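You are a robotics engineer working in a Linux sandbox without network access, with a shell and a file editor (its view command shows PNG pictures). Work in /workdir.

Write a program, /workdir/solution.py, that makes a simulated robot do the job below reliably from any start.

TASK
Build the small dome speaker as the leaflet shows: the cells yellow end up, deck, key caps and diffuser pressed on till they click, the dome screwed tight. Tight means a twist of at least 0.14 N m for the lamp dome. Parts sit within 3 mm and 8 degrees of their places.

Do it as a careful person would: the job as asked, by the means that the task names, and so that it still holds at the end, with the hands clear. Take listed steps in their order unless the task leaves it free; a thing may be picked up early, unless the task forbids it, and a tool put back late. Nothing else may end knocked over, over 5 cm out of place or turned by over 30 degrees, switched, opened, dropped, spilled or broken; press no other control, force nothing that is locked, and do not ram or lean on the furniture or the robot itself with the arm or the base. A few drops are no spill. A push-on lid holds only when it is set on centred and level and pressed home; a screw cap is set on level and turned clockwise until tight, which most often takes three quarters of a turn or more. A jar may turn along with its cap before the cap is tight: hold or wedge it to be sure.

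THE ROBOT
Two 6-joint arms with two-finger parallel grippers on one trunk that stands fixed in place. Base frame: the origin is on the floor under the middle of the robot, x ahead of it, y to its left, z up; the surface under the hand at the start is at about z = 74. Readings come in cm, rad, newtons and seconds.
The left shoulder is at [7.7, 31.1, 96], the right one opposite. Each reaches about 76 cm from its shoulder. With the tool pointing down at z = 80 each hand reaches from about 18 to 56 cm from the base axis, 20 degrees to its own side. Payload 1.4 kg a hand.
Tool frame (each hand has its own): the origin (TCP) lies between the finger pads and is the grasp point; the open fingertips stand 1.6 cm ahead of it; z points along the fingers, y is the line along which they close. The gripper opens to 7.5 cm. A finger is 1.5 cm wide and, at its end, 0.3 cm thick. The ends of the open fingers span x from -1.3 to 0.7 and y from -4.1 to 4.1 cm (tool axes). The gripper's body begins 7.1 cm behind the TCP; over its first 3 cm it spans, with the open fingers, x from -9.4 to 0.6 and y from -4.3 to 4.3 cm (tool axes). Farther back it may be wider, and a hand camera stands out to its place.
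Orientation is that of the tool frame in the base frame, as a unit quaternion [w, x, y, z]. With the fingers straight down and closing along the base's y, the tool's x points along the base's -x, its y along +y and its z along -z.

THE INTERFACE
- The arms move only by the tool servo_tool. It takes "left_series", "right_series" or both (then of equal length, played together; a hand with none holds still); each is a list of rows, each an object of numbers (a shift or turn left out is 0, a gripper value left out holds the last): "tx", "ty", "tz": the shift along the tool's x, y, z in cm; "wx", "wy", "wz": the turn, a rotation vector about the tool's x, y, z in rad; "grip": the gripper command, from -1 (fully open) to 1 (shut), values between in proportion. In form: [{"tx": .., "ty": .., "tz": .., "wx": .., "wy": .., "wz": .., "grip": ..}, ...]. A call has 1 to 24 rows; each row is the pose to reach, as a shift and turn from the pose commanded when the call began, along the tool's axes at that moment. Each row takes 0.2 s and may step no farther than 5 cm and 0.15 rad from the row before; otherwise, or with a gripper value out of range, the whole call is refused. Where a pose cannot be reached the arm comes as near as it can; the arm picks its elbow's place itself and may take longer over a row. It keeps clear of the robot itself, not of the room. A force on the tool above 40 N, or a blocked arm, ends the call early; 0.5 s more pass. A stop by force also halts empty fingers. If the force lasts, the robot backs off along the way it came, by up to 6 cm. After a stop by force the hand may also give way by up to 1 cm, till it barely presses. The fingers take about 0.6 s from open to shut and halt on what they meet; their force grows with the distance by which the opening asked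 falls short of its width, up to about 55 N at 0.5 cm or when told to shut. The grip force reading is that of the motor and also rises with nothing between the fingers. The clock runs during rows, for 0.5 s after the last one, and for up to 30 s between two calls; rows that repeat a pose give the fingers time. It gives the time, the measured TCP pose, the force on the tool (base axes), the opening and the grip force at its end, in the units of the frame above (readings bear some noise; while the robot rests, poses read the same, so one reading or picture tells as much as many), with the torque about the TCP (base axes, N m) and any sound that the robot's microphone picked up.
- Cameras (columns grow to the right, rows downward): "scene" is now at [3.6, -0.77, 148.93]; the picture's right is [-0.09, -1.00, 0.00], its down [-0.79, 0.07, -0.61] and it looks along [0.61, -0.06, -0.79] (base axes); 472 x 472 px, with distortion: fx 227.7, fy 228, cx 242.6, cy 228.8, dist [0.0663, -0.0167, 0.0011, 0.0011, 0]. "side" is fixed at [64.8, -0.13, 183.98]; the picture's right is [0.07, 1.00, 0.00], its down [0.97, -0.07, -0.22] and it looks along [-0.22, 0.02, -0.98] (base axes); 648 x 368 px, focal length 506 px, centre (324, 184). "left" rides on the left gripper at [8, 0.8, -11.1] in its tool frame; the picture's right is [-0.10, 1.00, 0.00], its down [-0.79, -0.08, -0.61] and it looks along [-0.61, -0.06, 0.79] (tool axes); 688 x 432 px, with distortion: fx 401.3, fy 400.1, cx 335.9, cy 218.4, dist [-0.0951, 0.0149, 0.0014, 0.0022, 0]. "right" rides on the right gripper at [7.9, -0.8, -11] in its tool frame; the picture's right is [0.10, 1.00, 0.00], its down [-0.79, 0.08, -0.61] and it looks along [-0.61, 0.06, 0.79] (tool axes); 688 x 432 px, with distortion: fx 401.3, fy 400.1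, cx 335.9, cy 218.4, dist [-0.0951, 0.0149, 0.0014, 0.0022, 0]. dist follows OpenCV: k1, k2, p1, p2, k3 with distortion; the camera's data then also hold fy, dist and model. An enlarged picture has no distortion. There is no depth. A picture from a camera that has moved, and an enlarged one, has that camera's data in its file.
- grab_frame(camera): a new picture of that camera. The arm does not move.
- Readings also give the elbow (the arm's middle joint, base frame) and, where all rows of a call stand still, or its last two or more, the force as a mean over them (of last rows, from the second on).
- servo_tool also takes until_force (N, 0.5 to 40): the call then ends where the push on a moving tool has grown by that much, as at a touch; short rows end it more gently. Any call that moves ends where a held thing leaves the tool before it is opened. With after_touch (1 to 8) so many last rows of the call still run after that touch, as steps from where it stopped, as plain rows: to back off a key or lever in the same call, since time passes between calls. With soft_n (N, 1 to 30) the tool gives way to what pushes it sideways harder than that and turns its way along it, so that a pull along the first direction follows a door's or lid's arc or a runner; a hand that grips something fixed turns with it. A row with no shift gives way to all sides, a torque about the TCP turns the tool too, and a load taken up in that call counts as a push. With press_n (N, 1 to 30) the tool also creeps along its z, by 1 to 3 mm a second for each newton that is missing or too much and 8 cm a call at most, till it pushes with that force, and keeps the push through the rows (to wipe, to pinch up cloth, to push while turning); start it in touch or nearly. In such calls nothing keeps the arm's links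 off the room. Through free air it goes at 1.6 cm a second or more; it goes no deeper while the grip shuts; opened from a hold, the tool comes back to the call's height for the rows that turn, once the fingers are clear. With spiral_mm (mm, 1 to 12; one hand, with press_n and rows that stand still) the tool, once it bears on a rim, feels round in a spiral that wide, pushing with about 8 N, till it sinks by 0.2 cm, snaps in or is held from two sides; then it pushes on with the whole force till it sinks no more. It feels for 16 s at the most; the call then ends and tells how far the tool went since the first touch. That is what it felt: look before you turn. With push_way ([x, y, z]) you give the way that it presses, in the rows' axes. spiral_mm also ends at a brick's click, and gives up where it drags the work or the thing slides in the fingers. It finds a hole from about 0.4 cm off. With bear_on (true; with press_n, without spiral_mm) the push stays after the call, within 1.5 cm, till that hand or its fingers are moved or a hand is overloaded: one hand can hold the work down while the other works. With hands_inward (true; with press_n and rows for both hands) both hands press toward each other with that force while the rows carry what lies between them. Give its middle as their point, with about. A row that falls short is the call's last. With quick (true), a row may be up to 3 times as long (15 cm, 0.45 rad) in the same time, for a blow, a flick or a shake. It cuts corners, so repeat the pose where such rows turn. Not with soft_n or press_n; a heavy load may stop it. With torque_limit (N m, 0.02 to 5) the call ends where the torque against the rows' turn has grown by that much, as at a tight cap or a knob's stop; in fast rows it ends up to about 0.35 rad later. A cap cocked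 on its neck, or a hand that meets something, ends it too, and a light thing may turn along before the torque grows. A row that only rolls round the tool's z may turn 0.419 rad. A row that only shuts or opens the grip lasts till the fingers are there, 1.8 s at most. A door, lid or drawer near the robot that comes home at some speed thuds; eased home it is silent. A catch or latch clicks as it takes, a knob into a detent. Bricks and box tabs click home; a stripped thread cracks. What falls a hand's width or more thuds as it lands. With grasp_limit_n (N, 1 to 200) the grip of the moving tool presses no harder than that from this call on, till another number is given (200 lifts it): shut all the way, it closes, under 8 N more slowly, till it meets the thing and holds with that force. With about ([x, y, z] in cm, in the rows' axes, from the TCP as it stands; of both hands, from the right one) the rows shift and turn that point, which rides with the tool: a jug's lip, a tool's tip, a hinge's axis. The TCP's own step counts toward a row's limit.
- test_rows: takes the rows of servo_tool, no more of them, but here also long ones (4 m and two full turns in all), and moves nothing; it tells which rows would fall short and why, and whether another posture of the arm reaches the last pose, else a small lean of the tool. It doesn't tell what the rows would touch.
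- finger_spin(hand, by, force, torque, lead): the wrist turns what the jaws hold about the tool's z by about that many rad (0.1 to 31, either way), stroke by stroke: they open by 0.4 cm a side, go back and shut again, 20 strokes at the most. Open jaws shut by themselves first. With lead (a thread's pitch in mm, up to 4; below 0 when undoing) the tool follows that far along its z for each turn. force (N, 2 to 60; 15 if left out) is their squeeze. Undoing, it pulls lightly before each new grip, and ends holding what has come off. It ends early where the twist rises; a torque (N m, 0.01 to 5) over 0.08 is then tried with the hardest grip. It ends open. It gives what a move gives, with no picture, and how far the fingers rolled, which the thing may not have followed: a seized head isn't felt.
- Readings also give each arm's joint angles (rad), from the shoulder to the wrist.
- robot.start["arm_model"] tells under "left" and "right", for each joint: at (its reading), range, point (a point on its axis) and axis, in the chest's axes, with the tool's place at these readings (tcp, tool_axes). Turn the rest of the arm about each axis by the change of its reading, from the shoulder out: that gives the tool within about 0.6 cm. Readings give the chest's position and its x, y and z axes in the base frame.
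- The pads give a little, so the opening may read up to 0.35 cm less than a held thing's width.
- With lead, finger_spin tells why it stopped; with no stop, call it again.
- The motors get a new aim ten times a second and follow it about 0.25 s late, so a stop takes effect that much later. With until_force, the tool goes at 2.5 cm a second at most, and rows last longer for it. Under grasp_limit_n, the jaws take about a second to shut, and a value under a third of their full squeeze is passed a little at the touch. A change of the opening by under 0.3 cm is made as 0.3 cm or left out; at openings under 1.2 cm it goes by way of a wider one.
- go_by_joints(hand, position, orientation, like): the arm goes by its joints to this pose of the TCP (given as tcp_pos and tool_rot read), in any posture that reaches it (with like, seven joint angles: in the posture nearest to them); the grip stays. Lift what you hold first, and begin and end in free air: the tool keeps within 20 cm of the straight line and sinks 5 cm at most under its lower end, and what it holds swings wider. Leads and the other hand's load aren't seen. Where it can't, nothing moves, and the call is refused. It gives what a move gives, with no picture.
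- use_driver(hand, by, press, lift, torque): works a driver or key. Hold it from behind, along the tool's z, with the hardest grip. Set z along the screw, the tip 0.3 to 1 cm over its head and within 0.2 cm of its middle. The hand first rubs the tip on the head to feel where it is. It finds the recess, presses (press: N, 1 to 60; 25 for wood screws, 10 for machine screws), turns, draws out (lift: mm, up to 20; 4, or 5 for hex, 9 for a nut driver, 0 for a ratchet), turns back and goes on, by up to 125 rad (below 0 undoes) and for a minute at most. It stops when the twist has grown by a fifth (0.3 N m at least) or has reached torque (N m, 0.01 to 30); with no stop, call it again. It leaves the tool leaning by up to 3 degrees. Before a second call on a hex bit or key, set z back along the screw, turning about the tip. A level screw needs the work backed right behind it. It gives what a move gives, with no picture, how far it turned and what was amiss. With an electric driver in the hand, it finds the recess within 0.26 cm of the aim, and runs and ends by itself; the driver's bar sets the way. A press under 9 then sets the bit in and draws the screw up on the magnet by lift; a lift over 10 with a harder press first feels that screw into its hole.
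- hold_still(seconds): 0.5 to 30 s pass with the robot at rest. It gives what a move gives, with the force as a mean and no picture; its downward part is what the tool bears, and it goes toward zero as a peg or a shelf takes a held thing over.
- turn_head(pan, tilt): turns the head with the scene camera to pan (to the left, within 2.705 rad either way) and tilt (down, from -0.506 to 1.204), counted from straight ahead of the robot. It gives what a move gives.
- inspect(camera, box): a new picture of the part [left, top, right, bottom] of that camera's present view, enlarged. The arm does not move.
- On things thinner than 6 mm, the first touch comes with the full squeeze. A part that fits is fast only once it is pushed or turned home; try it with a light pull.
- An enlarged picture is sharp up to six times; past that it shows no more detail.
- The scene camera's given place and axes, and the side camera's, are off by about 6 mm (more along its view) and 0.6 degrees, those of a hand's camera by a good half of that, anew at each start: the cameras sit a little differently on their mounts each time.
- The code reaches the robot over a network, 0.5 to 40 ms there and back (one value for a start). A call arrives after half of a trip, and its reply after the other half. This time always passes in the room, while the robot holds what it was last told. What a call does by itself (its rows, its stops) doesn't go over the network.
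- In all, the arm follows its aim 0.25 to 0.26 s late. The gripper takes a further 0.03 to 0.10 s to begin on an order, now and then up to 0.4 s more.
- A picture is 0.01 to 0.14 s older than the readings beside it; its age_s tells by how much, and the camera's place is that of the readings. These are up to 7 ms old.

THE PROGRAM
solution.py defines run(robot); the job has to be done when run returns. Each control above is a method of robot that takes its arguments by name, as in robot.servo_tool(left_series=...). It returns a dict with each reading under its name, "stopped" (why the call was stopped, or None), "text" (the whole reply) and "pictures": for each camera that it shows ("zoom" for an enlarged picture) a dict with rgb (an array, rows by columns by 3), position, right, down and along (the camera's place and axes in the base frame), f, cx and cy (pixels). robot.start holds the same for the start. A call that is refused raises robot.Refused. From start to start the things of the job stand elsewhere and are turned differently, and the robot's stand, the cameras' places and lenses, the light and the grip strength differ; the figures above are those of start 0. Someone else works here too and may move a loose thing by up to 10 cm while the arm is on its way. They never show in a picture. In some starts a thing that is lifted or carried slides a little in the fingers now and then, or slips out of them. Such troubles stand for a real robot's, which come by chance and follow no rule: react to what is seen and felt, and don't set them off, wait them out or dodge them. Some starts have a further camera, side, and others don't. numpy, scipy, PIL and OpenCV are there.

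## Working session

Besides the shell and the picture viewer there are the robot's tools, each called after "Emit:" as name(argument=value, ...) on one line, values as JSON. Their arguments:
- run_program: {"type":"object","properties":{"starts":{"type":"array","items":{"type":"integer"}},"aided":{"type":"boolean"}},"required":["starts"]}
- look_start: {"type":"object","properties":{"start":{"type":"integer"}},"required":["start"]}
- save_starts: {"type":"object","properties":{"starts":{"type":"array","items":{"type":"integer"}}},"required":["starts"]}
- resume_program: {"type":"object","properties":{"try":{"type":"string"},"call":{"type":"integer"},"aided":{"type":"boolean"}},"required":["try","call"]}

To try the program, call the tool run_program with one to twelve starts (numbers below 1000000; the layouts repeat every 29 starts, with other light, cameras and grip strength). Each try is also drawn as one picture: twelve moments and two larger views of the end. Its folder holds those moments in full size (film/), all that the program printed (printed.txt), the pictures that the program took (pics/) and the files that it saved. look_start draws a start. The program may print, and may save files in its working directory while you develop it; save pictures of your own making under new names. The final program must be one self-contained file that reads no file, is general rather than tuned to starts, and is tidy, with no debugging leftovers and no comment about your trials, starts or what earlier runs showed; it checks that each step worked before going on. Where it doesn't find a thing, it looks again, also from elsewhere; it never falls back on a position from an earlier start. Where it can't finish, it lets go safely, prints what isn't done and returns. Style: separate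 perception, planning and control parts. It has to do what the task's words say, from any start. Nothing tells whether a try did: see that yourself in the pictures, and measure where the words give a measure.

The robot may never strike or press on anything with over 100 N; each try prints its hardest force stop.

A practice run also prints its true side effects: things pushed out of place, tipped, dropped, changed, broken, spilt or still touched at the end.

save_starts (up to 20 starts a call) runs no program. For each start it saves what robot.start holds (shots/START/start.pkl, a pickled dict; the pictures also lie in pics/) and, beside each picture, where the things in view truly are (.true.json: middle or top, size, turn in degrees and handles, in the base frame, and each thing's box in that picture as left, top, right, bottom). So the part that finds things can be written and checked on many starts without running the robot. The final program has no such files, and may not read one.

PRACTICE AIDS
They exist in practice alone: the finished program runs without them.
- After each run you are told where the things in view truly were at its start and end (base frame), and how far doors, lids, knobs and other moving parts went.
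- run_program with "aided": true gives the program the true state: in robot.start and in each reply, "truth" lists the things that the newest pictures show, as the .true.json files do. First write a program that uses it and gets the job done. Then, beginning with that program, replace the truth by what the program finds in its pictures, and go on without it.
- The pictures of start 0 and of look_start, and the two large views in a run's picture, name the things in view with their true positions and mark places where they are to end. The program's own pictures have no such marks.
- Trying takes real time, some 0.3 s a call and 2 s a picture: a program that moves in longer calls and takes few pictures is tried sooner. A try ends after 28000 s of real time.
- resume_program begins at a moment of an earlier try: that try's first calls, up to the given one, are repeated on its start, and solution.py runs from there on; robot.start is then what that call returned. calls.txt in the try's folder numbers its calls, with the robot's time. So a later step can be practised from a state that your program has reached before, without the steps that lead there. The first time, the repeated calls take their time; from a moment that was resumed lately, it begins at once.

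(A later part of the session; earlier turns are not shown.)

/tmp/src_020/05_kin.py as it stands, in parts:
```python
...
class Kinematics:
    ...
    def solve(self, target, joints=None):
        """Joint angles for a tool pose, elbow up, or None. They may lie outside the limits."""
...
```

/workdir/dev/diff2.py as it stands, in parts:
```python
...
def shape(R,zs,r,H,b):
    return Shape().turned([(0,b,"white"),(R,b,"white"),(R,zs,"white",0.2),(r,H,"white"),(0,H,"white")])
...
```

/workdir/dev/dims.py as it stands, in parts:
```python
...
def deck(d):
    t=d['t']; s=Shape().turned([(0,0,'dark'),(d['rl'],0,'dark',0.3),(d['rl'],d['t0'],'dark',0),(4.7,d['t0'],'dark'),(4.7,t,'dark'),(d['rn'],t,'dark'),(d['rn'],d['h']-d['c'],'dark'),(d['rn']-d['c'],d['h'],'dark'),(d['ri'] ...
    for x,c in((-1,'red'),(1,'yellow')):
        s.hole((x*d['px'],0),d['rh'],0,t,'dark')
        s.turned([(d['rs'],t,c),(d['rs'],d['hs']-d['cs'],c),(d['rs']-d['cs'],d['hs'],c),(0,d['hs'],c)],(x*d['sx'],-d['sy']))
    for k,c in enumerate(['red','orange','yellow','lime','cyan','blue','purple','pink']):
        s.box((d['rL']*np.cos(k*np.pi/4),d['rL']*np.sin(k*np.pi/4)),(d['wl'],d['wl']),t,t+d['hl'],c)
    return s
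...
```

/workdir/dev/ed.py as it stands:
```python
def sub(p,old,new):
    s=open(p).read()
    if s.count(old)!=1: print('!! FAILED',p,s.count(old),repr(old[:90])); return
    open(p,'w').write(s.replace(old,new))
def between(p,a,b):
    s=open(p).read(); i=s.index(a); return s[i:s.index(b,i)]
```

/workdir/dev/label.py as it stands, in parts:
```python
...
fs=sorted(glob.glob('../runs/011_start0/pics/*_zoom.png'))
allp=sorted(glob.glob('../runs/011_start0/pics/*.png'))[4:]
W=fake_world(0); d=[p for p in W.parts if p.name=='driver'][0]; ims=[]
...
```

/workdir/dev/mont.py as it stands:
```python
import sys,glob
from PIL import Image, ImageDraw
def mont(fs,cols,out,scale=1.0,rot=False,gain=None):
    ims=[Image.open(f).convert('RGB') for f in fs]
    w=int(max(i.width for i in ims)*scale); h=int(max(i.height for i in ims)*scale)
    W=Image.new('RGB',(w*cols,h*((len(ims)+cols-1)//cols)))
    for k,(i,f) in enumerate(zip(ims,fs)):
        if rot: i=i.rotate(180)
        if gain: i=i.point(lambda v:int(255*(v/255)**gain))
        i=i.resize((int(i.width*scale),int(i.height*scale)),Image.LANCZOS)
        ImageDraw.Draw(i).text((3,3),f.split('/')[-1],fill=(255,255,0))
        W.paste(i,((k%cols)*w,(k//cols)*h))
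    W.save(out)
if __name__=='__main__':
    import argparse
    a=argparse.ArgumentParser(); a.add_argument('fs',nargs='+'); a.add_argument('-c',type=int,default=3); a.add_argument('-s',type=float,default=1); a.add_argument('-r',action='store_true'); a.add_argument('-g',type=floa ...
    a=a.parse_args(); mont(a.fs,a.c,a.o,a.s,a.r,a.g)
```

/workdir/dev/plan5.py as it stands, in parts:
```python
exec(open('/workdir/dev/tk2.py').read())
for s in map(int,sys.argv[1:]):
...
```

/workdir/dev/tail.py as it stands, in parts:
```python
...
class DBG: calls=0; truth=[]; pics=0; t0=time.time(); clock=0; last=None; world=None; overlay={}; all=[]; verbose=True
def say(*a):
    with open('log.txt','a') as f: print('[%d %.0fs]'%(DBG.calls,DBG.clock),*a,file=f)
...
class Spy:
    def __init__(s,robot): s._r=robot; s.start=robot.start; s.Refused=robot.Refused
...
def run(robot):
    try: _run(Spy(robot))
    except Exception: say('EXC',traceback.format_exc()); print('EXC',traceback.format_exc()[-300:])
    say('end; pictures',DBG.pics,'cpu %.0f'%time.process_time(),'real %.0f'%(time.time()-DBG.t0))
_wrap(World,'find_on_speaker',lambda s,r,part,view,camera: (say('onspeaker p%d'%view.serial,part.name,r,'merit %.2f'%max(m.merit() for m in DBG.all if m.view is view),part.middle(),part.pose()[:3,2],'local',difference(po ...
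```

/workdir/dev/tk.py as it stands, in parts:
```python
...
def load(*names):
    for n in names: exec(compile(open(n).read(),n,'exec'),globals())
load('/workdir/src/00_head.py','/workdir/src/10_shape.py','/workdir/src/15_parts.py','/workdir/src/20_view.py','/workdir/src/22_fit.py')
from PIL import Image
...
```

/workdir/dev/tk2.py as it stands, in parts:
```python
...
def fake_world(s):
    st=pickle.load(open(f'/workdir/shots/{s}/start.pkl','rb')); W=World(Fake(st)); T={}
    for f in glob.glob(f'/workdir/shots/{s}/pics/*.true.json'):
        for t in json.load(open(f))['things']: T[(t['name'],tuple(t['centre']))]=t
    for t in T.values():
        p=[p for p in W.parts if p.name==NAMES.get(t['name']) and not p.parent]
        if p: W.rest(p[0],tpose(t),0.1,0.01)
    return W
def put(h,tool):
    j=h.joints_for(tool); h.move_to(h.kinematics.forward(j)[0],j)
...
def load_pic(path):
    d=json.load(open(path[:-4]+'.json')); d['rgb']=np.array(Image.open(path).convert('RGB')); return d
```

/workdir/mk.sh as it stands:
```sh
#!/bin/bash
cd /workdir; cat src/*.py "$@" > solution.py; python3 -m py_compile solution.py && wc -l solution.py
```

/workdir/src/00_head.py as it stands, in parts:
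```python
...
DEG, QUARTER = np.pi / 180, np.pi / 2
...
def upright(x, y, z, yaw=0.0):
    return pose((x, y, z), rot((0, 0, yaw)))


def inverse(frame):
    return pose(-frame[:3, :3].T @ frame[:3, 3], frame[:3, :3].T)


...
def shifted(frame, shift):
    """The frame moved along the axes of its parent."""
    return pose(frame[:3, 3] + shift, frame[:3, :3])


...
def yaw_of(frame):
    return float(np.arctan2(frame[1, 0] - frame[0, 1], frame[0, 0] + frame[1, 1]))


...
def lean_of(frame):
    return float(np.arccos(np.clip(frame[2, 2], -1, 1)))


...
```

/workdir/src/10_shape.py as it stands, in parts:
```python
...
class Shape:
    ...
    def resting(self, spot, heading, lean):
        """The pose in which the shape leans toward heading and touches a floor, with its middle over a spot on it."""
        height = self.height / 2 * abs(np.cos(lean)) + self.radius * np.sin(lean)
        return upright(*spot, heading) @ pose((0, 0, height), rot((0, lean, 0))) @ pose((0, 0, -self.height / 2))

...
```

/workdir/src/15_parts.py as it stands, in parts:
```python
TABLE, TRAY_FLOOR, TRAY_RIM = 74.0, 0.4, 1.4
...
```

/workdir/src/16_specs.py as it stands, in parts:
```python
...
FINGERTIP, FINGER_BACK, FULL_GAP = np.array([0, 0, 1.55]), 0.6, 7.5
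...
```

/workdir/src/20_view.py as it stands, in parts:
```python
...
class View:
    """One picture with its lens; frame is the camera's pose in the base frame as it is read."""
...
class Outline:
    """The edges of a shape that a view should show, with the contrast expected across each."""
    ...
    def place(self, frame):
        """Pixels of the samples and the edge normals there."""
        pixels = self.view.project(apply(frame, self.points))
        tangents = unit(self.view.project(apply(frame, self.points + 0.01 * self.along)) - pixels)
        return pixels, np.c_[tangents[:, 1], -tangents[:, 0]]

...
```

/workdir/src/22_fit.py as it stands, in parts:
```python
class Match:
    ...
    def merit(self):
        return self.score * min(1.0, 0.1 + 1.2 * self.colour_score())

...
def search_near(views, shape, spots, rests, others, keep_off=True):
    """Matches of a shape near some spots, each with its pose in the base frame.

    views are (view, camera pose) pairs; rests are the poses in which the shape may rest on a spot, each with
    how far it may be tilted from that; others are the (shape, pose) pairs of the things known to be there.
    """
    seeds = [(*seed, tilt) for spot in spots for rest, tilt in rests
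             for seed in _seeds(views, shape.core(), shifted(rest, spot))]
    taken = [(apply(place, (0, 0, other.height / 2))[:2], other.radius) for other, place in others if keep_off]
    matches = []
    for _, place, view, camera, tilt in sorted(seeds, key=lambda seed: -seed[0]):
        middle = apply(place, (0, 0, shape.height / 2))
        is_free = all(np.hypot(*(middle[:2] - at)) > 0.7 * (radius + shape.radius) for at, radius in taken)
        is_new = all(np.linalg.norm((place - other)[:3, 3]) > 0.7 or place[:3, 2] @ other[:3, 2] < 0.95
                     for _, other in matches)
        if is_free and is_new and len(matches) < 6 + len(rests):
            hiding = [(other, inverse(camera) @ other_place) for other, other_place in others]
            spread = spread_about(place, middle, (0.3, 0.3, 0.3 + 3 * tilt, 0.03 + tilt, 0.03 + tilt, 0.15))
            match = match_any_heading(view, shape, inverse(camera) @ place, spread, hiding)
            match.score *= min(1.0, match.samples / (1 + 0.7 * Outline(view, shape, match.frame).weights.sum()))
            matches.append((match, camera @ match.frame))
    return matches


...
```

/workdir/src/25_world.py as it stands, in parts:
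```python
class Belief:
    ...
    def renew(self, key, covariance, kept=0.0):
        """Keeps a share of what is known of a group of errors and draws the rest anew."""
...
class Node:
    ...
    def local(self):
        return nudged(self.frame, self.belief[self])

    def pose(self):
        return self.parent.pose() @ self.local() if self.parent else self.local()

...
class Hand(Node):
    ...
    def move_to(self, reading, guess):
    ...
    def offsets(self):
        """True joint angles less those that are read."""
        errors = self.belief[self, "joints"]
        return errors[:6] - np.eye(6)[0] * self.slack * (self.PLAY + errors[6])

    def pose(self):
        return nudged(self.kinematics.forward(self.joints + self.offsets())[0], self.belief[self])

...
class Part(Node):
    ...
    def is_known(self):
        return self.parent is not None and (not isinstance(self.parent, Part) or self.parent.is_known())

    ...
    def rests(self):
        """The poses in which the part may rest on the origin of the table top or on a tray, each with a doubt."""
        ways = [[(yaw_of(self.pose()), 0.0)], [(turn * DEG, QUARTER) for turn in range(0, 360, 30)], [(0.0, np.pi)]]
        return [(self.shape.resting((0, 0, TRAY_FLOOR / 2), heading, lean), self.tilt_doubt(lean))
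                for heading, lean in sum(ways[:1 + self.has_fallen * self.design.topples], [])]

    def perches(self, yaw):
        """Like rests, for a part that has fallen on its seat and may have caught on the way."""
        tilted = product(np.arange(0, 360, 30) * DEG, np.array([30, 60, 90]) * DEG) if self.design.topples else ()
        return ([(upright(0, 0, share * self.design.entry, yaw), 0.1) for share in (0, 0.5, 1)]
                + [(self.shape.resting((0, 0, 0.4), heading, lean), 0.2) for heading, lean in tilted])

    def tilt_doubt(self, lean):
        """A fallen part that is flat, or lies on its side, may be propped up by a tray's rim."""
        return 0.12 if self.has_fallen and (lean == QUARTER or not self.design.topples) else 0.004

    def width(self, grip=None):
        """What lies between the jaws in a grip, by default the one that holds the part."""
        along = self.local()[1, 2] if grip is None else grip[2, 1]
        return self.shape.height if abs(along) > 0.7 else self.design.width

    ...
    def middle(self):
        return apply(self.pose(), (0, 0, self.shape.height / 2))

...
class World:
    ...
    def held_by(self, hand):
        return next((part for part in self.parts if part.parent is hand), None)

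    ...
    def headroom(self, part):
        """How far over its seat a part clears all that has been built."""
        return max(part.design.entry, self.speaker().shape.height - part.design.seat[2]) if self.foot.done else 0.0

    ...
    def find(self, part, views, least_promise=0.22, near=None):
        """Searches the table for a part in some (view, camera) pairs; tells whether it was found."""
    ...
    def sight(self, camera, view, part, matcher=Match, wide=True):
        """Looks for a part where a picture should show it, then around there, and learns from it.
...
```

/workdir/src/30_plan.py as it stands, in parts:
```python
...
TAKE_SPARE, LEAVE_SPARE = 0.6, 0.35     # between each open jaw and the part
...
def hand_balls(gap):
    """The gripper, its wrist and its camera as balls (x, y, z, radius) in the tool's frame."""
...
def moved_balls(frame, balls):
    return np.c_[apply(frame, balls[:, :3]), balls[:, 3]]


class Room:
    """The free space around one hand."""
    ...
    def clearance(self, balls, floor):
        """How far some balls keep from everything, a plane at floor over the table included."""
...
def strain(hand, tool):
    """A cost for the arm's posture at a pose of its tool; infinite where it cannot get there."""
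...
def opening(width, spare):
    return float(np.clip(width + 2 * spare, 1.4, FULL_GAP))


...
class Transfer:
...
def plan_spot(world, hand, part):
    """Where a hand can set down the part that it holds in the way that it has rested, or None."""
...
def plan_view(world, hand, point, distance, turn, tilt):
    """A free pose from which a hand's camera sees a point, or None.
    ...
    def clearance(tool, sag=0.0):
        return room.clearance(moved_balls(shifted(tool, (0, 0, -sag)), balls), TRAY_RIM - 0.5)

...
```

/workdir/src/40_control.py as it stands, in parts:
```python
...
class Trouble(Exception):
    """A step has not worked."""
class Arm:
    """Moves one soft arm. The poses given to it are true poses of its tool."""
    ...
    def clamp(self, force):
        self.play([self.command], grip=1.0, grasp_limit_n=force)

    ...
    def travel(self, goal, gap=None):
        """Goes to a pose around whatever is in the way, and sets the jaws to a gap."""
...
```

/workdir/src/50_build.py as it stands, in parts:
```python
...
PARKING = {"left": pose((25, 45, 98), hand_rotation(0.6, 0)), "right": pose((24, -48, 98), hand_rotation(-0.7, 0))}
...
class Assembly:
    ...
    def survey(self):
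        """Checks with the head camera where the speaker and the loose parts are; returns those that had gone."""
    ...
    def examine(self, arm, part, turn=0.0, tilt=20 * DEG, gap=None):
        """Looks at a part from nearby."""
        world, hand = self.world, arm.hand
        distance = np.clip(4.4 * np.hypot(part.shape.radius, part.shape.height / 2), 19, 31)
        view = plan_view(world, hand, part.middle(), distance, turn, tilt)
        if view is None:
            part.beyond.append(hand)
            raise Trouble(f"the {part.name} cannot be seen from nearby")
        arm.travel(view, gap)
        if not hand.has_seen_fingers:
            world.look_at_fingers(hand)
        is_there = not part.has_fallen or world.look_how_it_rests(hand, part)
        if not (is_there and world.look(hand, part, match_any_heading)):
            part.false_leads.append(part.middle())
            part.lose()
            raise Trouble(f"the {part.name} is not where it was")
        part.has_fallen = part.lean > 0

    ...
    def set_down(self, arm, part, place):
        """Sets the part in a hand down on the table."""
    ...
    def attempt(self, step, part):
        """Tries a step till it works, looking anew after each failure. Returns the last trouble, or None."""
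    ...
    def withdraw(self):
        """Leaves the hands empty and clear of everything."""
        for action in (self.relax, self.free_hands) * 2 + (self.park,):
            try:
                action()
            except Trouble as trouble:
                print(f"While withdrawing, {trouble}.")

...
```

```bash
cd /workdir; cat dev/faults.py; cat dev/f1.py; cat runs/027_start22/pics/566_zoom.json | head -c 900
```

```text
# ---------------- fault injection for practice ----------------
KEYS={115.06: 0, 105.12: 1, 105.64: 2, 111.72: 3, 98.09: 4, 118.68: 5, 71.48: 6, 81.43: 7, 76.71: 8, 115.29: 9, 108.58: 10, 71.95: 11, 79.74: 12, 70.75: 13, 104.64: 14, 76.1: 15, 71.1: 16, 78.11: 17, 69.61: 18, 110.13: 19}

FAULTS={}
def _key(robot):
    k=float(sum(robot.start['right_tcp_pos'])); x=min(KEYS,key=lambda x:abs(x-k)); return KEYS[x] if abs(x-k)<0.015 else None
def _pop(kind,name):
    for f in DBG.faults:
        if f[0]==kind and f[1]==name: DBG.faults.remove(f); say('FAULT',f); print(DBG.calls,'FAULT',f); return f[2:]
def _shift(part,dx,dy,yaw):
    part.frame=shifted(turned_about(part.frame,part.frame[:3,3],yaw*DEG),(dx,dy,0))
_T=Assembly.take
def _take(s,arm,part,grip):
    _T(s,arm,part,grip)
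    f=_pop('speaker',part.name)
    if f: _shift(s.foot,*f)
    f=_pop('slide',part.name)
    if f:
        piv=pose((0,0,1.0)); part.frame=pose((f[0],0,f[1]))@piv@pose((0,0,0),rot((0,f[2]*DEG,0)))@inverse(piv)@part.frame
    f=_pop('drop',part.name)
    if f:
        if f[0]:
            t=shifted(arm.hand.pose(),f[:3])
            if len(f)>3: t[:3,:3]=t[:3,:3]@rot((0,-f[3]*DEG,0))
            arm.travel(t)
        arm.set_gap(arm.hand.gap+1.2); arm.clamp(200)
Assembly.take=_take
_PR=plan_righting
def plan_righting(world,hand,part):
    if _pop('flip',part.name) is not None:
        h=part.shape.height; world.rest(part,part.shape.at_rest(part.pose()@pose((0,0,h),rot((0,np.pi,0))),world.table.pose()[2,3]),0.1,0.03)
    r=_PR(world,hand,part); say('righting',part.name,r and (_ht(part.pose()@r.grip),_ht(r.goal@r.grip),lean_of(r.goal)/DEG)); return r
_PC=plan_clearing
def plan_clearing(world,hand,part):
    r=_PC(world,hand,part); say('clearing',part.name,part.pose()[:3,2],r and (_ht(part.pose()@r.grip),_ht(r.goal@r.grip),part.width(r.grip))); return r
_I=Assembly.insert
def _insert(s,arm,part,planned):
    f=_pop('over',part.name)
    if f:
        arm.travel(shifted(planned,(f[0],f[1],s.world.headroom(part)+1.8)))
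        if len(f)>2:
            s.align(arm,part); seat=s.world.seat(part)
            if not part.design.keyed: seat=seat@upright(0,0,0,yaw_of(inverse(seat)@planned@part.local()))
            g=shifted(seat@inverse(part.local()),(f[0],f[1],0)); arm.steer(g,part.local()[:3,3]); arm.lower(g,part.local()[:3,3],f[2])
        arm.set_gap(arm.hand.gap+1.2); arm.clamp(200); s.check_hold(arm.hand,part)
    _I(s,arm,part,planned)
Assembly.insert=_insert
_G=Assembly.grasp
def _grasp(s,arm,part,grip):
    if part.done and getattr(DBG,'strokes',0)==1:
        f=_pop('speaker','stroke')
        if f: _shift(s.foot,*f)
    DBG.strokes=getattr(DBG,'strokes',0)+part.done
    f=_pop('loose',part.name)
    if f: _shift(part,*f)
    _G(s,arm,part,grip)
Assembly.grasp=_grasp
_SI=sites
def sites(world):
    f=_pop('site','')
    if f: DBG.site=f
    if not hasattr(DBG,'site'): return _SI(world)
    x,y,yaw=DBG.site
    return [(world.table.pose()@upright(x,y,0,(turn+yaw)*DEG),(turn/40)**2) for turn in range(-170,181,10)]
_run2=run
def run(robot):
    DBG.faults=list(FAULTS.get(_key(robot),[])); _run2(robot)
FAULTS.update({
 0:[('over','cell',0.01,0,4.5),('over','board',0.01,0),('over','driver',0.2,0.1),('over','red key cap',0.01,0,1.3)],
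 2:[('over','cell',0.4,0.2,3),('over','spacer',0.3,0),('over','deck',0.01,0),('over','dome',0.01,0)],
 6:[('over','cell',0.01,0,2),('over','grille',0.01,0),('over','diffuser',0.01,0)],
 13:[('over','board',0.3,0.2),('over','red key cap',0.01,0),('over','dome',0.3,0.3)],
 5:[('over','spacer',0.01,0,5.5),('over','driver',0.01,0),('over','yellow key cap',0.3,0)],
 9:[('over','cell',0.01,0),('over','grille',0.01,0,4),('over','diffuser',0.3,0.2)],
 14:[('over','board',0.01,0,5.6),('over','spacer',1.0,1.0),('over','deck',0.3,0.2)],
 15:[('over','driver',0.01,0,3.8),('over','red key cap',0.8,0.5),('over','diffuser',1.0,0.5)],
 16:[('over','cell',0.01,0,6.5),('over','grille',0.3,0.2),('over','yellow key cap',0.01,0),('over','dome',0.01,0,1.7)],
 17:[('over','spacer',0.01,0),('over','diffuser',0.01,0),('over','dome',1.5,1.0)],
 18:[('over','board',0.01,0),('over','driver',0.01,0),('over','grille',0.01,0),('over','deck',0.01,0),('over','dome',0.01,0)],
 19:[('over','cell',1.5,1.5),('over','driver',1.5,1.0),('over','yellow key cap',0.01,0,1.2)],
})
{"position": [35.41, -18.65, 91.65], "right": [-0.4712, 0.8816, -0.0289], "down": [0.4341, 0.2603, 0.8624], "along": [0.7678, 0.3938, -0.5054], "f": 673.4, "cx": 337.6, "cy": 389.3, "age_s": 0.028}
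```

```bash
cd /workdir; cat > dev/rim22.py <<'EOF'
exec(open('/workdir/dev/tk2.py').read())
W=fake_world(22); h=W.hands['right']; deck=W.parts[8]
for p in W.parts[:8]: p.parent=None
def at(n):
    v=View(load_pic(f'/workdir/runs/027_start22/pics/{n}_zoom.png'))
    tool=v.frame@inverse(h.camera.frame); h.move_to(tool,h.kinematics.solve(tool)); return v
def draw(v,ms,out):
    im=(255*(v.rgb/255.)**0.6).astype(np.uint8).copy()
    for m,c in zip(ms,((0,255,0),(255,0,0),(0,128,255))):
        o=Outline(v,m.shape,m.frame,m.others)
        for p in o.place(m.frame)[0]: cv2.circle(im,tuple(np.round(p*16).astype(int)),14,c,-1,cv2.LINE_AA,4)
    Image.fromarray(im).save(out)
print(deck.name,deck.pose()[:3,3])
W.belief.covariance[W.belief.slots[W.table]]*=0; W.belief.covariance[:,W.belief.slots[W.table]]*=0
h.gap=6.1
for n in (518,522,534):
    v=at(n); print(n,W.sight(h.camera,v,deck,match_any_heading),deck.middle(),h.offsets()/DEG)
pickle.dump((W.belief.mean,),open('/tmp/x.pkl','wb'))
_sn=search_near
def search_near(*a,**k):
    global MS
    MS=_sn(*a,**k); return MS
for n in (566,589,611):
    v=at(n); deck.parent=None; deck.has_fallen=True; deck.last_pose=None
    for near in ((48.7,-12.2,76),(49.3,-11.5,76)):
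        deck.frame=upright(0,0,0,-72*DEG); W.belief.renew(deck,np.eye(6)*1e-6)
        r=W.find(deck,[(v,h.camera)],near=np.array(near))
        print(n,r,[(round(m.merit(),2),round(m.score,2),pl[:3,3].round(1).tolist(),round(lean_of(pl)/DEG)) for m,pl in MS])
        if r: print('   ->',deck.middle(),lean_of(deck.pose())/DEG,yaw_of(deck.pose())/DEG,W.sight(h.camera,v,deck,match_any_heading),deck.middle(),lean_of(deck.pose())/DEG)
        deck.parent=None
    draw(v,[m for m,_ in MS],f'/tmp/r{n}.png')
EOF
python3 dev/rim22.py; python3 dev/mont.py /tmp/r566.png /tmp/r589.png -c 2 -o /tmp/a.png
```

```text
deck [ 53.5 -23.1  74.4]
518 435.9 [ 53.49 -23.11  75.44] [ 0.27  0.11 -0.16  1.24  0.76  0.06]
522 418.4 [ 53.43 -23.13  75.46] [ 0.27  0.56 -0.86  1.1   0.4  -0.22]
534 420.4 [ 53.42 -23.13  75.47] [ 0.33  0.46 -0.87  1.22  0.51 -0.33]
566 True [(np.float64(0.33), np.float64(0.54), [48.5, -12.2, 75.1], 13)]
   -> [ 48.53 -11.97  76.04] 12.888486497670772 -72.09068085486221 344.79999999999995 [ 48.53 -11.97  76.05] 12.90994681054882
566 False [(np.float64(0.17), np.float64(0.29), [47.8, -12.8, 75.6], 9), (np.float64(0.03), np.float64(0.09), [58.2, -13.5, 73.3], 4)]
589 True [(np.float64(0.41), np.float64(0.58), [48.5, -12.1, 75.0], 13)]
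   -> [ 48.53 -11.89  76.03] 12.914111990086315 -71.96676363066912 362.29999999999995 [ 48.52 -11.89  76.03] 12.930602934955639
589 True [(np.float64(0.41), np.float64(0.58), [48.5, -12.1, 75.0], 13), (np.float64(0.04), np.float64(0.08), [57.6, -14.2, 73.7], 7)]
   -> [ 48.52 -11.89  76.  ] 12.897815918971938 -71.97170304906746 362.29999999999995 [ 48.52 -11.89  76.  ] 12.912927306343375
611 True [(np.float64(0.4), np.float64(0.59), [48.5, -12.2, 75.0], 13)]
   -> [ 48.52 -11.94  75.98] 12.849310945079875 -72.03117262923689 369.0 [ 48.52 -11.94  75.98] 12.86611024759908
611 False [(np.float64(0.19), np.float64(0.29), [47.8, -12.8, 75.6], 9), (np.float64(0.04), np.float64(0.09), [57.6, -14.3, 73.6], 6)]
```

View /tmp/a.png

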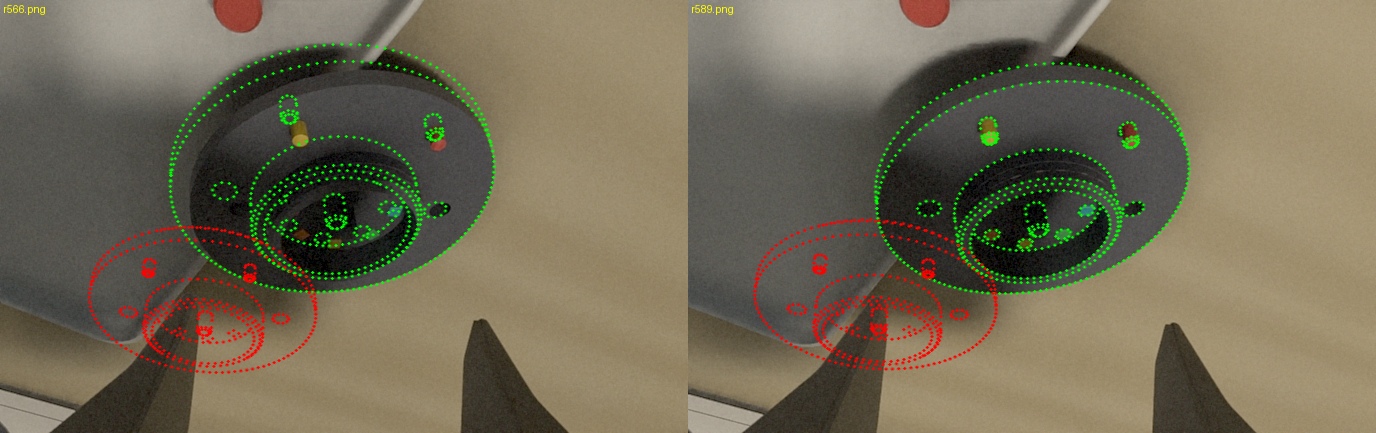

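```bash
cd /workdir; cat > /tmp/e4.py <<'EOF'
exec(open('dev/ed.py').read())
sub('src/25_world.py',between('src/25_world.py','        ways = [[(yaw_of(self.pose()), 0.0)]','    def perches'),
'''        ways = [(yaw_of(self.pose()), 0.0)]
        if self.has_fallen:
            ways += [(turn * DEG, 12 * DEG) for turn in range(0, 360, 60) if self.shape.radius > 2]
            ways += [(turn * DEG, QUARTER) for turn in range(0, 360, 30) if self.design.topples > 0]
            ways += [(0.0, np.pi)] * (self.design.topples > 1)
        return [(self.shape.resting((0, 0, TRAY_FLOOR / 2), heading, lean), self.tilt_doubt(lean))
                for heading, lean in ways]

''')
sub('src/25_world.py','''that is flat, or lies on its side, may be propped up by a tray's rim."""
        return 0.12 if self.has_fallen and (lean == QUARTER or not self.design.topples) else 0.004''',
'''that is wide, or lies on its side, may be propped up by a tray's rim."""
        return 0.12 if self.has_fallen and (lean == QUARTER or self.shape.radius > 2) else 0.004''')
sub('src/50_build.py','''        view = plan_view(world, hand, part.middle(), distance, turn, tilt)
''','''        aside = (0, 50, -50)[len(part.false_leads) % 3] * DEG
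        view = plan_view(world, hand, part.middle(), distance, turn + aside, tilt)
''')
sub('src/50_build.py','''        """Looks at a part from nearby."""''','''        """Looks at a part from nearby, from another side each time that it has not been there."""''')
EOF
python3 /tmp/e4.py; sed -i 's/for near in ((48.7,-12.2,76),(49.3,-11.5,76)):/for near in ((48.7,-12.2,76),(49.3,-11.5,76),(48,-12.5,76),(50,-13,76),(47.5,-11,76)):/; s/^        r=W.find/        t0=time.time(); r=W.find/; s/print(n,r,\[.*/print(n,r,"%.1fs"%(time.time()-t0),[(float(round(m.merit(),2)),round(lean_of(pl)\/DEG)) for m,pl in MS])/' dev/rim22.py; python3 dev/rim22.py | grep -v -- "->"
```

```text
deck [ 53.5 -23.1  74.4]
518 435.9 [ 53.49 -23.11  75.44] [ 0.27  0.11 -0.16  1.24  0.76  0.06]
522 418.4 [ 53.43 -23.13  75.46] [ 0.27  0.56 -0.86  1.1   0.4  -0.22]
534 420.4 [ 53.42 -23.13  75.47] [ 0.33  0.46 -0.87  1.22  0.51 -0.33]
566 True 6.1s [(0.16, 10), (0.36, 13), (0.33, 13), (0.33, 13), (0.14, 8), (0.11, 9), (0.1, 11), (0.03, 19), (0.03, 13)]
566 True 5.8s [(0.16, 9), (0.36, 13), (0.17, 9), (0.11, 10), (0.15, 4), (0.03, 12), (0.02, 14), (0.03, 4), (0.02, 10), (0.02, 11), (0.04, 16), (0.02, 25)]
566 True 5.5s [(0.36, 13), (0.35, 13), (0.34, 13), (0.15, 8), (0.33, 13)]
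566 True 6.5s [(0.17, 9), (0.36, 13), (0.14, 9), (0.19, 9), (0.1, 10), (0.07, 17), (0.06, 17), (0.05, 7), (0.04, 10), (0.08, 15), (0.06, 11), (0.05, 4)]
566 True 6.6s [(0.36, 13), (0.34, 13), (0.11, 9), (0.16, 9), (0.15, 4), (0.01, 10), (0.03, 8), (0.03, 7), (0.01, 16), (0.01, 19), (0.01, 5)]
589 True 8.0s [(0.17, 10), (0.41, 13), (0.41, 13), (0.18, 9), (0.38, 13), (0.18, 10), (0.11, 10), (0.03, 21), (0.03, 13)]
589 False 5.7s [(0.19, 9), (0.17, 9), (0.1, 10), (0.19, 10), (0.03, 18), (0.06, 19), (0.04, 3), (0.03, 7), (0.05, 23), (0.02, 11)]
589 True 6.6s [(0.18, 9), (0.41, 13), (0.19, 9), (0.16, 10), (0.19, 9), (0.1, 9), (0.03, 13)]
589 True 6.5s [(0.19, 9), (0.41, 13), (0.11, 8), (0.18, 9), (0.1, 9), (0.08, 11), (0.06, 18), (0.06, 13), (0.05, 16)]
589 True 8.6s [(0.41, 13), (0.17, 12), (0.18, 9), (0.16, 8), (0.15, 10), (0.01, 15), (0.04, 9), (0.02, 14), (0.01, 9), (0.01, 8), (0.01, 9), (0.01, 14)]
611 True 4.8s [(0.19, 9), (0.41, 13), (0.1, 2), (0.12, 8), (0.04, 18)]
611 False 6.8s [(0.2, 9), (0.18, 9), (0.09, 9), (0.11, 10), (0.19, 10), (0.04, 6), (0.03, 13), (0.02, 10), (0.03, 20), (0.04, 22), (0.02, 14)]
611 True 5.6s [(0.41, 13), (0.19, 9), (0.39, 13), (0.18, 9)]
611 False 4.9s [(0.2, 9), (0.18, 9), (0.1, 9), (0.1, 10), (0.07, 12), (0.07, 15), (0.05, 9)]
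611 True 7.1s [(0.41, 13), (0.2, 9), (0.2, 7), (0.39, 13), (0.02, 15), (0.01, 12), (0.01, 13), (0.03, 2), (0.02, 8), (0.01, 15)]
```

```bash
cd /workdir; cat > /tmp/e5.py <<'EOF'
exec(open('dev/ed.py').read())
sub('src/22_fit.py','''    matches = []
    for _, place, view''','''    matches, tried = [], []
    for _, place, view''')
sub('src/22_fit.py','''or place[:3, 2] @ other[:3, 2] < 0.95
                     for _, other in matches)''','''or place[:3, 2] @ other[:3, 2] < 0.99
                     for other in tried)''')
sub('src/22_fit.py','''            matches.append((match, camera @ match.frame))
''','''            matches.append((match, camera @ match.frame))
            tried.append(place)
''')
EOF
python3 /tmp/e5.py; python3 dev/rim22.py | grep -v -- "->" | cut -c1-120; ls dev/*.py; ls runs | cut -c1-3 | sort -u | tr '\n' ' '
```

```text
deck [ 53.5 -23.1  74.4]
518 435.9 [ 53.49 -23.11  75.44] [ 0.27  0.11 -0.16  1.24  0.76  0.06]
522 418.4 [ 53.43 -23.13  75.46] [ 0.27  0.56 -0.86  1.1   0.4  -0.22]
534 420.4 [ 53.42 -23.13  75.47] [ 0.33  0.46 -0.87  1.22  0.51 -0.33]
566 True 7.4s [(0.16, 10), (0.36, 13), (0.33, 13), (0.33, 13), (0.14, 8), (0.11, 9), (0.1, 11), (0.03, 19), (0.03, 13)]
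566 True 8.7s [(0.16, 9), (0.33, 13), (0.36, 13), (0.17, 9), (0.11, 10), (0.15, 4), (0.35, 13), (0.03, 12), (0.02, 14), 
566 True 7.8s [(0.36, 13), (0.16, 10), (0.35, 13), (0.34, 13), (0.15, 8), (0.33, 13), (0.14, 8)]
566 True 8.3s [(0.17, 9), (0.36, 13), (0.36, 13), (0.33, 13), (0.14, 9), (0.19, 9), (0.1, 10), (0.07, 17), (0.06, 17), (
566 True 8.7s [(0.36, 13), (0.34, 13), (0.36, 13), (0.11, 9), (0.14, 8), (0.17, 9), (0.15, 4), (0.01, 8), (0.03, 8), (0.
589 True 7.4s [(0.17, 9), (0.41, 13), (0.41, 13), (0.18, 9), (0.38, 13), (0.18, 9), (0.1, 10), (0.03, 21), (0.03, 13)]
589 True 8.2s [(0.19, 9), (0.19, 9), (0.41, 13), (0.17, 9), (0.1, 10), (0.11, 11), (0.2, 10), (0.03, 18), (0.06, 19), (0
589 True 7.7s [(0.41, 13), (0.18, 9), (0.41, 13), (0.18, 9), (0.18, 9), (0.4, 13), (0.11, 11), (0.03, 13)]
589 True 9.3s [(0.17, 9), (0.41, 13), (0.18, 9), (0.41, 13), (0.11, 8), (0.18, 9), (0.1, 11), (0.08, 17), (0.08, 11), (0
589 True 10.4s [(0.41, 13), (0.41, 13), (0.18, 9), (0.16, 9), (0.15, 8), (0.18, 9), (0.19, 9), (0.03, 4), (0.01, 15), (0
611 True 6.8s [(0.19, 9), (0.41, 13), (0.38, 13), (0.41, 13), (0.1, 2), (0.2, 9), (0.14, 9), (0.03, 18)]
611 True 8.0s [(0.18, 9), (0.19, 9), (0.41, 13), (0.18, 9), (0.11, 10), (0.09, 6), (0.18, 9), (0.04, 7), (0.03, 21), (0.
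611 True 8.2s [(0.41, 13), (0.19, 9), (0.41, 13), (0.18, 9), (0.39, 13), (0.2, 9), (0.36, 13)]
611 True 8.4s [(0.2, 9), (0.18, 9), (0.12, 10), (0.41, 13), (0.12, 9), (0.1, 10), (0.2, 9), (0.07, 13), (0.07, 16), (0.0
611 True 8.9s [(0.41, 13), (0.41, 13), (0.19, 9), (0.19, 7), (0.13, 7), (0.1, 6), (0.39, 13), (0.01, 12), (0.03, 2), (0.
dev/an1.py
dev/base.py
dev/cal1.py
dev/cal2.py
dev/cal3.py
dev/col.py
dev/diff2.py
dev/dims.py
dev/dome2.py
dev/done.py
dev/ed.py
dev/elbow.py
dev/exp1.py
dev/exp2.py
dev/exp_cal.py
dev/exp_dome.py
dev/exp_sag.py
dev/f1.py
dev/fall.py
dev/fall2.py
dev/faults.py
dev/find1.py
dev/find2.py
dev/find3.py
dev/fing.py
dev/fing2.py
dev/kin.py
dev/lab.py
dev/label.py
dev/label2.py
dev/label3.py
dev/label4.py
dev/mont.py
dev/park.py
dev/plan1.py
dev/plan2.py
dev/plan3.py
dev/plan4.py
dev/plan5.py
dev/rim22.py
dev/slide.py
dev/smoke.py
dev/spk.py
dev/t1.py
dev/t2.py
dev/t3.py
dev/tail.py
dev/tk.py
dev/tk2.py
dev/trunk.py
dev/unused.py
002 003 004 005 006 007 008 009 010 011 012 013 014 015 016 017 018 019 020 021 022 023 024 026 027 
```

```bash
cd /workdir; head -c 1800 dev/find3.py; echo; echo -----; head -c 2500 dev/fall2.py; python3 - <<'EOF'
import json
t=json.load(open('/workdir/shots/22/pics/000_scene.true.json'))
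for x in t['things']:
    if 'tray' in x['name'] or 'dome' in x['name']: print(x)
EOF
```

```text
from tk2 import *
import re
def tiles(run):
    fs=sorted(glob.glob(run+'/pics/*_scene.png'))[1]; n=int(os.path.basename(fs)[:3])
    return View(load_pic(fs)),[View(load_pic(run+'/pics/%03d_zoom.png'%(n+k))) for k in range(1,5)]
if __name__=='__main__':
  for run in sys.argv[2:]:
    s=int(run.split('start')[1]); W=fake_world(s); full,vs=tiles(run)
    for part in W.parts:
        if part.name not in sys.argv[1].split(','): continue
        t0=time.time(); others=[(o.shape,o.pose()) for o in W.known(but=[part]) if SEARCH_ORDER.index(o.name)<SEARCH_ORDER.index(part.name)]
        ms=search_near([(v,v.frame) for v in vs],part.shape,[upright(0,0,.2)],others)
        print(run,part.name,part.middle()[:2],round(yaw_of(part.pose())/DEG),'%.1fs'%(time.time()-t0),' | '.join('%s %.0f %.2f/%.2f'%(P[:2,3].round(0),yaw_of(P)/DEG,m.score,m.colour_score()) for m,P in ms))

-----
exec(open('/workdir/dev/tk2.py').read())
run,start,name=sys.argv[1],int(sys.argv[2]),sys.argv[3]
W=fake_world(start); part=[p for p in W.parts if p.name==name][0]; part.parent=None; part.has_fallen=True
out=[]
for call in sys.argv[4:]:
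    ov=sorted(glob.glob(f'/workdir/runs/{run}_start{start}/pics/*_zoom.png'),key=lambda p:int(os.path.basename(p).split('_')[0]))[int(call)-2]
    v=View(load_pic(ov)); cam=v.frame
    ray=cam[:3,:3]@v.rays(np.array([v.width/2,v.height/2])); spot=cam[:3,3]+ray*(75-cam[2,3])/ray[2]
    t0=time.time()
    ms=sorted(search_near([(v,cam)],part.shape,[(*spot[:2],74)],part.rests(),[]),key=lambda e:-e[0].merit())
    print(call,'%.1fs'%(time.time()-t0),v.focal)
    for m,pl in ms[:4]:
        print('  ',apply(pl,(0,0,part.shape.height/2)),'axis',pl[:3,2],'merit %.2f sc %.2f col %.2f n %.0f'%(m.merit(),m.score,m.colour_score(),m.samples))
    im=(255*(v.rgb/255.)**0.6).astype(np.uint8)
    if ms:
        m=ms[0][0]; o=Outline(v,m.shape,m.frame,m.others)
        for p in o.place(m.frame)[0]: cv2.circle(im,tuple(np.round(p*16).astype(int)),20,(0,255,0),-1,cv2.LINE_AA,4)
    out.append(cv2.resize(im[::-1,::-1],(516,324)))
while len(out)%3: out.append(out[0]*0)
Image.fromarray(np.vstack([np.hstack(out[i:i+3]) for i in range(0,len(out),3)])).save('/tmp/m.png')
{'name': 'lamp dome', 'centre': [44.0, -29.5, 77.6], 'size': [5.6, 5.6, 6.4], 'yaw': -98.0, 'tilt': 0, 'foot_top_z': [74.4, 80.8], 'box': [317, 262, 337, 283]}
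{'name': 'right speaker tray', 'centre': [49.1, -29.0, 74.7], 'size': [29.0, 20.0, 1.4], 'yaw': -98.0, 'tilt': 0, 'foot_top_z': [74.0, 75.4], 'box': [280, 237, 368, 294]}
{'name': 'left speaker tray', 'centre': [50.5, 27.7, 74.7], 'size': [29.0, 20.0, 1.4], 'yaw': -90.0, 'tilt': 0, 'foot_top_z': [74.0, 75.4], 'box': [117, 238, 208, 288]}
```

```bash
cd /workdir; cat > dev/survey.py <<'EOF'
exec(open('/workdir/dev/tk2.py').read())
for run in sys.argv[1:]:
    s=int(run.split('start')[1]); T=fake_world(s%29 if os.path.exists(f'/workdir/shots/{s%29}') else 0)
    fs=sorted(glob.glob(run+'/pics/*.png'),key=lambda p:int(os.path.basename(p).split('_')[0]))
    fs=[f for f in fs if not os.path.basename(f).startswith('000')]
    i=[k for k,f in enumerate(fs) if 'scene' in f]; k=[k for k in i if 'zoom' in fs[k+1]][0]; it=iter(fs[k:])
    class R:
        start=T.robot.start
        def turn_head(s,**k): pass
        def grab_frame(s,**k): return {'pictures':{'scene':load_pic(next(it))}}
        def inspect(s,**k): return {'pictures':{'zoom':load_pic(next(it))}}
    Assembly.park=lambda s: None
    A=Assembly(R()); t0=time.time()
    for side,h in A.world.hands.items(): put(h,PARKING[side])
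    A.survey(); out=[]
    for p in A.world.parts:
        ts=[q for q in T.parts if q.name==p.name and q.is_known()]
        if not p.is_known(): out.append(p.name+' MISSING')
        elif len(ts)==sum(q.name==p.name for q in T.parts) and os.path.exists(f'/workdir/shots/{s%29}'):
            d=min(np.hypot(*(q.middle()-p.middle())[:2]) for q in ts)
            if d>3: out.append('%s off %.1f'%(p.name,d))
    print(run,'%.0fs'%(time.time()-t0),out,flush=True)
EOF
(python3 dev/survey.py runs/026_start* > /tmp/a.txt 2>&1 & python3 dev/survey.py runs/027_start* > /tmp/b.txt 2>&1; wait); cat /tmp/a.txt /tmp/b.txt
cat > dev/slips.py <<'EOF'


# ---------------- slip practice: every part is dropped once on its way, recovered and put back ----------------
import random
class Back(Exception): pass
DBG.open_at=False; DBG.share=None
_SG=Spy.__getattr__
def _sg(s,n):
    g=_SG(s,n)
    if n!='servo_tool': return g
    def h(**k):
        if DBG.open_at:
            key=[x for x in k if x.endswith('series')][0]
            k[key]=[r|{'grip':DBG.open_at} if i>=len(k[key])-3 else r for i,r in enumerate(k[key])]
        return g(**k)
    return h
Spy.__getattr__=_sg
_P2=Arm.play
def _play2(s,commands,*a,**k):
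    if DBG.share is not None and s.world.held_by(s.hand) and len(commands)>3 and np.hypot(*(commands[-1]-commands[0])[:2,3])>8:
        n=min(max(int(DBG.share*len(commands))+1,2),16); DBG.share=None
        DBG.open_at=float(max(1-2*(s.hand.gap+0.9)/FULL_GAP,-1)) or 1e-6
        _P2(s,commands[:n]); DBG.open_at=False; say('FAULT slip at',s.hand.pose()[:3,3],'row',n,'of',len(commands)); s.clamp(200); return False
    return _P2(s,commands,*a,**k)
Arm.play=_play2
def _insert(s,arm,part,planned):
    w,hand=s.world,arm.hand
    if not getattr(part,'slipped',0):
        part.slipped=1; DBG.share=DBG.rnd.uniform(0.03,0.62)
        arm.travel(shifted(planned,(0,0,w.headroom(part)+1.8))); DBG.share=None
    room,balls,grip=Room(w,hand),hand_balls(opening(part.width(),LEAVE_SPARE)),inverse(part.local())
    goals=sorted((part.home@upright(0,0,0,t*DEG) for t in range(0,360,15)),key=lambda g:strain(hand,g@grip))
    goals=[g for g in goals if np.isfinite(strain(hand,g@grip)) and room.clearance(moved_balls(g@grip,balls),0.0)>0.15]
    place=goals[0] if goals else plan_spot(w,hand,part)
    if place is None: raise Trouble('no place back')
    s.set_down(arm,part,place); raise Back()
Assembly.insert=_insert
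def _build(s):
    w=s.world; DBG.rnd=random.Random(int(1000*sum(w.robot.start['right_tcp_pos']))+SEED)
    if 'foot' in DROP: DBG.share=DBG.rnd.uniform(0.03,0.7) if DBG.rnd.random()<DROP['foot'] else None; f=DBG.share is not None
    else: f=False
    t=s.attempt(s.bring_foot,s.foot); DBG.share=None
    if f: say('RESULT foot',t or 'OK'); print('foot',t or 'OK')
    if not t:
        for part in w.parts[1:]:
            if DBG.rnd.random()>=DROP.get(part.name,0) or not part.is_known(): continue
            part.home=part.pose(); c=DBG.calls
            try: t=s.attempt(s.fit,part)
            except Back: t=None
            say('RESULT',part.name,t or 'OK',DBG.calls-c)
            if t: print(part.name,'FAILED',t); s.withdraw()
    s.withdraw()
Assembly.build=_build
def _ti(s,*a): Exception.__init__(s,*a); say('TROUBLE',*a)
Trouble.__init__=_ti
ATTEMPTS=7
SEED=1
DROP={'foot':0.5,'cell':0.5,'board':1,'spacer':0.5,'driver':1,'grille':1,'deck':1,'red key cap':0.5,'yellow key cap':0.5,'diffuser':1,'dome':1}
EOF
./mk.sh dev/tail.py dev/slips.py
```

```text
runs/026_start38 20s []
runs/026_start40 15s []
runs/026_start45 16s []
runs/026_start46 17s []
runs/026_start47 16s []
runs/026_start48 17s []
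runs/026_start58 18s []
runs/026_start59 17s []
runs/026_start60 17s []
runs/026_start61 18s []
runs/026_start63 16s []
runs/026_start64 15s []
runs/027_start107 19s []
runs/027_start140 17s []
runs/027_start173 18s []
runs/027_start20 18s []
runs/027_start21 16s []
runs/027_start22 18s []
runs/027_start23 19s []
runs/027_start24 18s []
runs/027_start25 18s []
runs/027_start26 17s []
runs/027_start27 17s []
runs/027_start28 16s []
2384 solution.py
```

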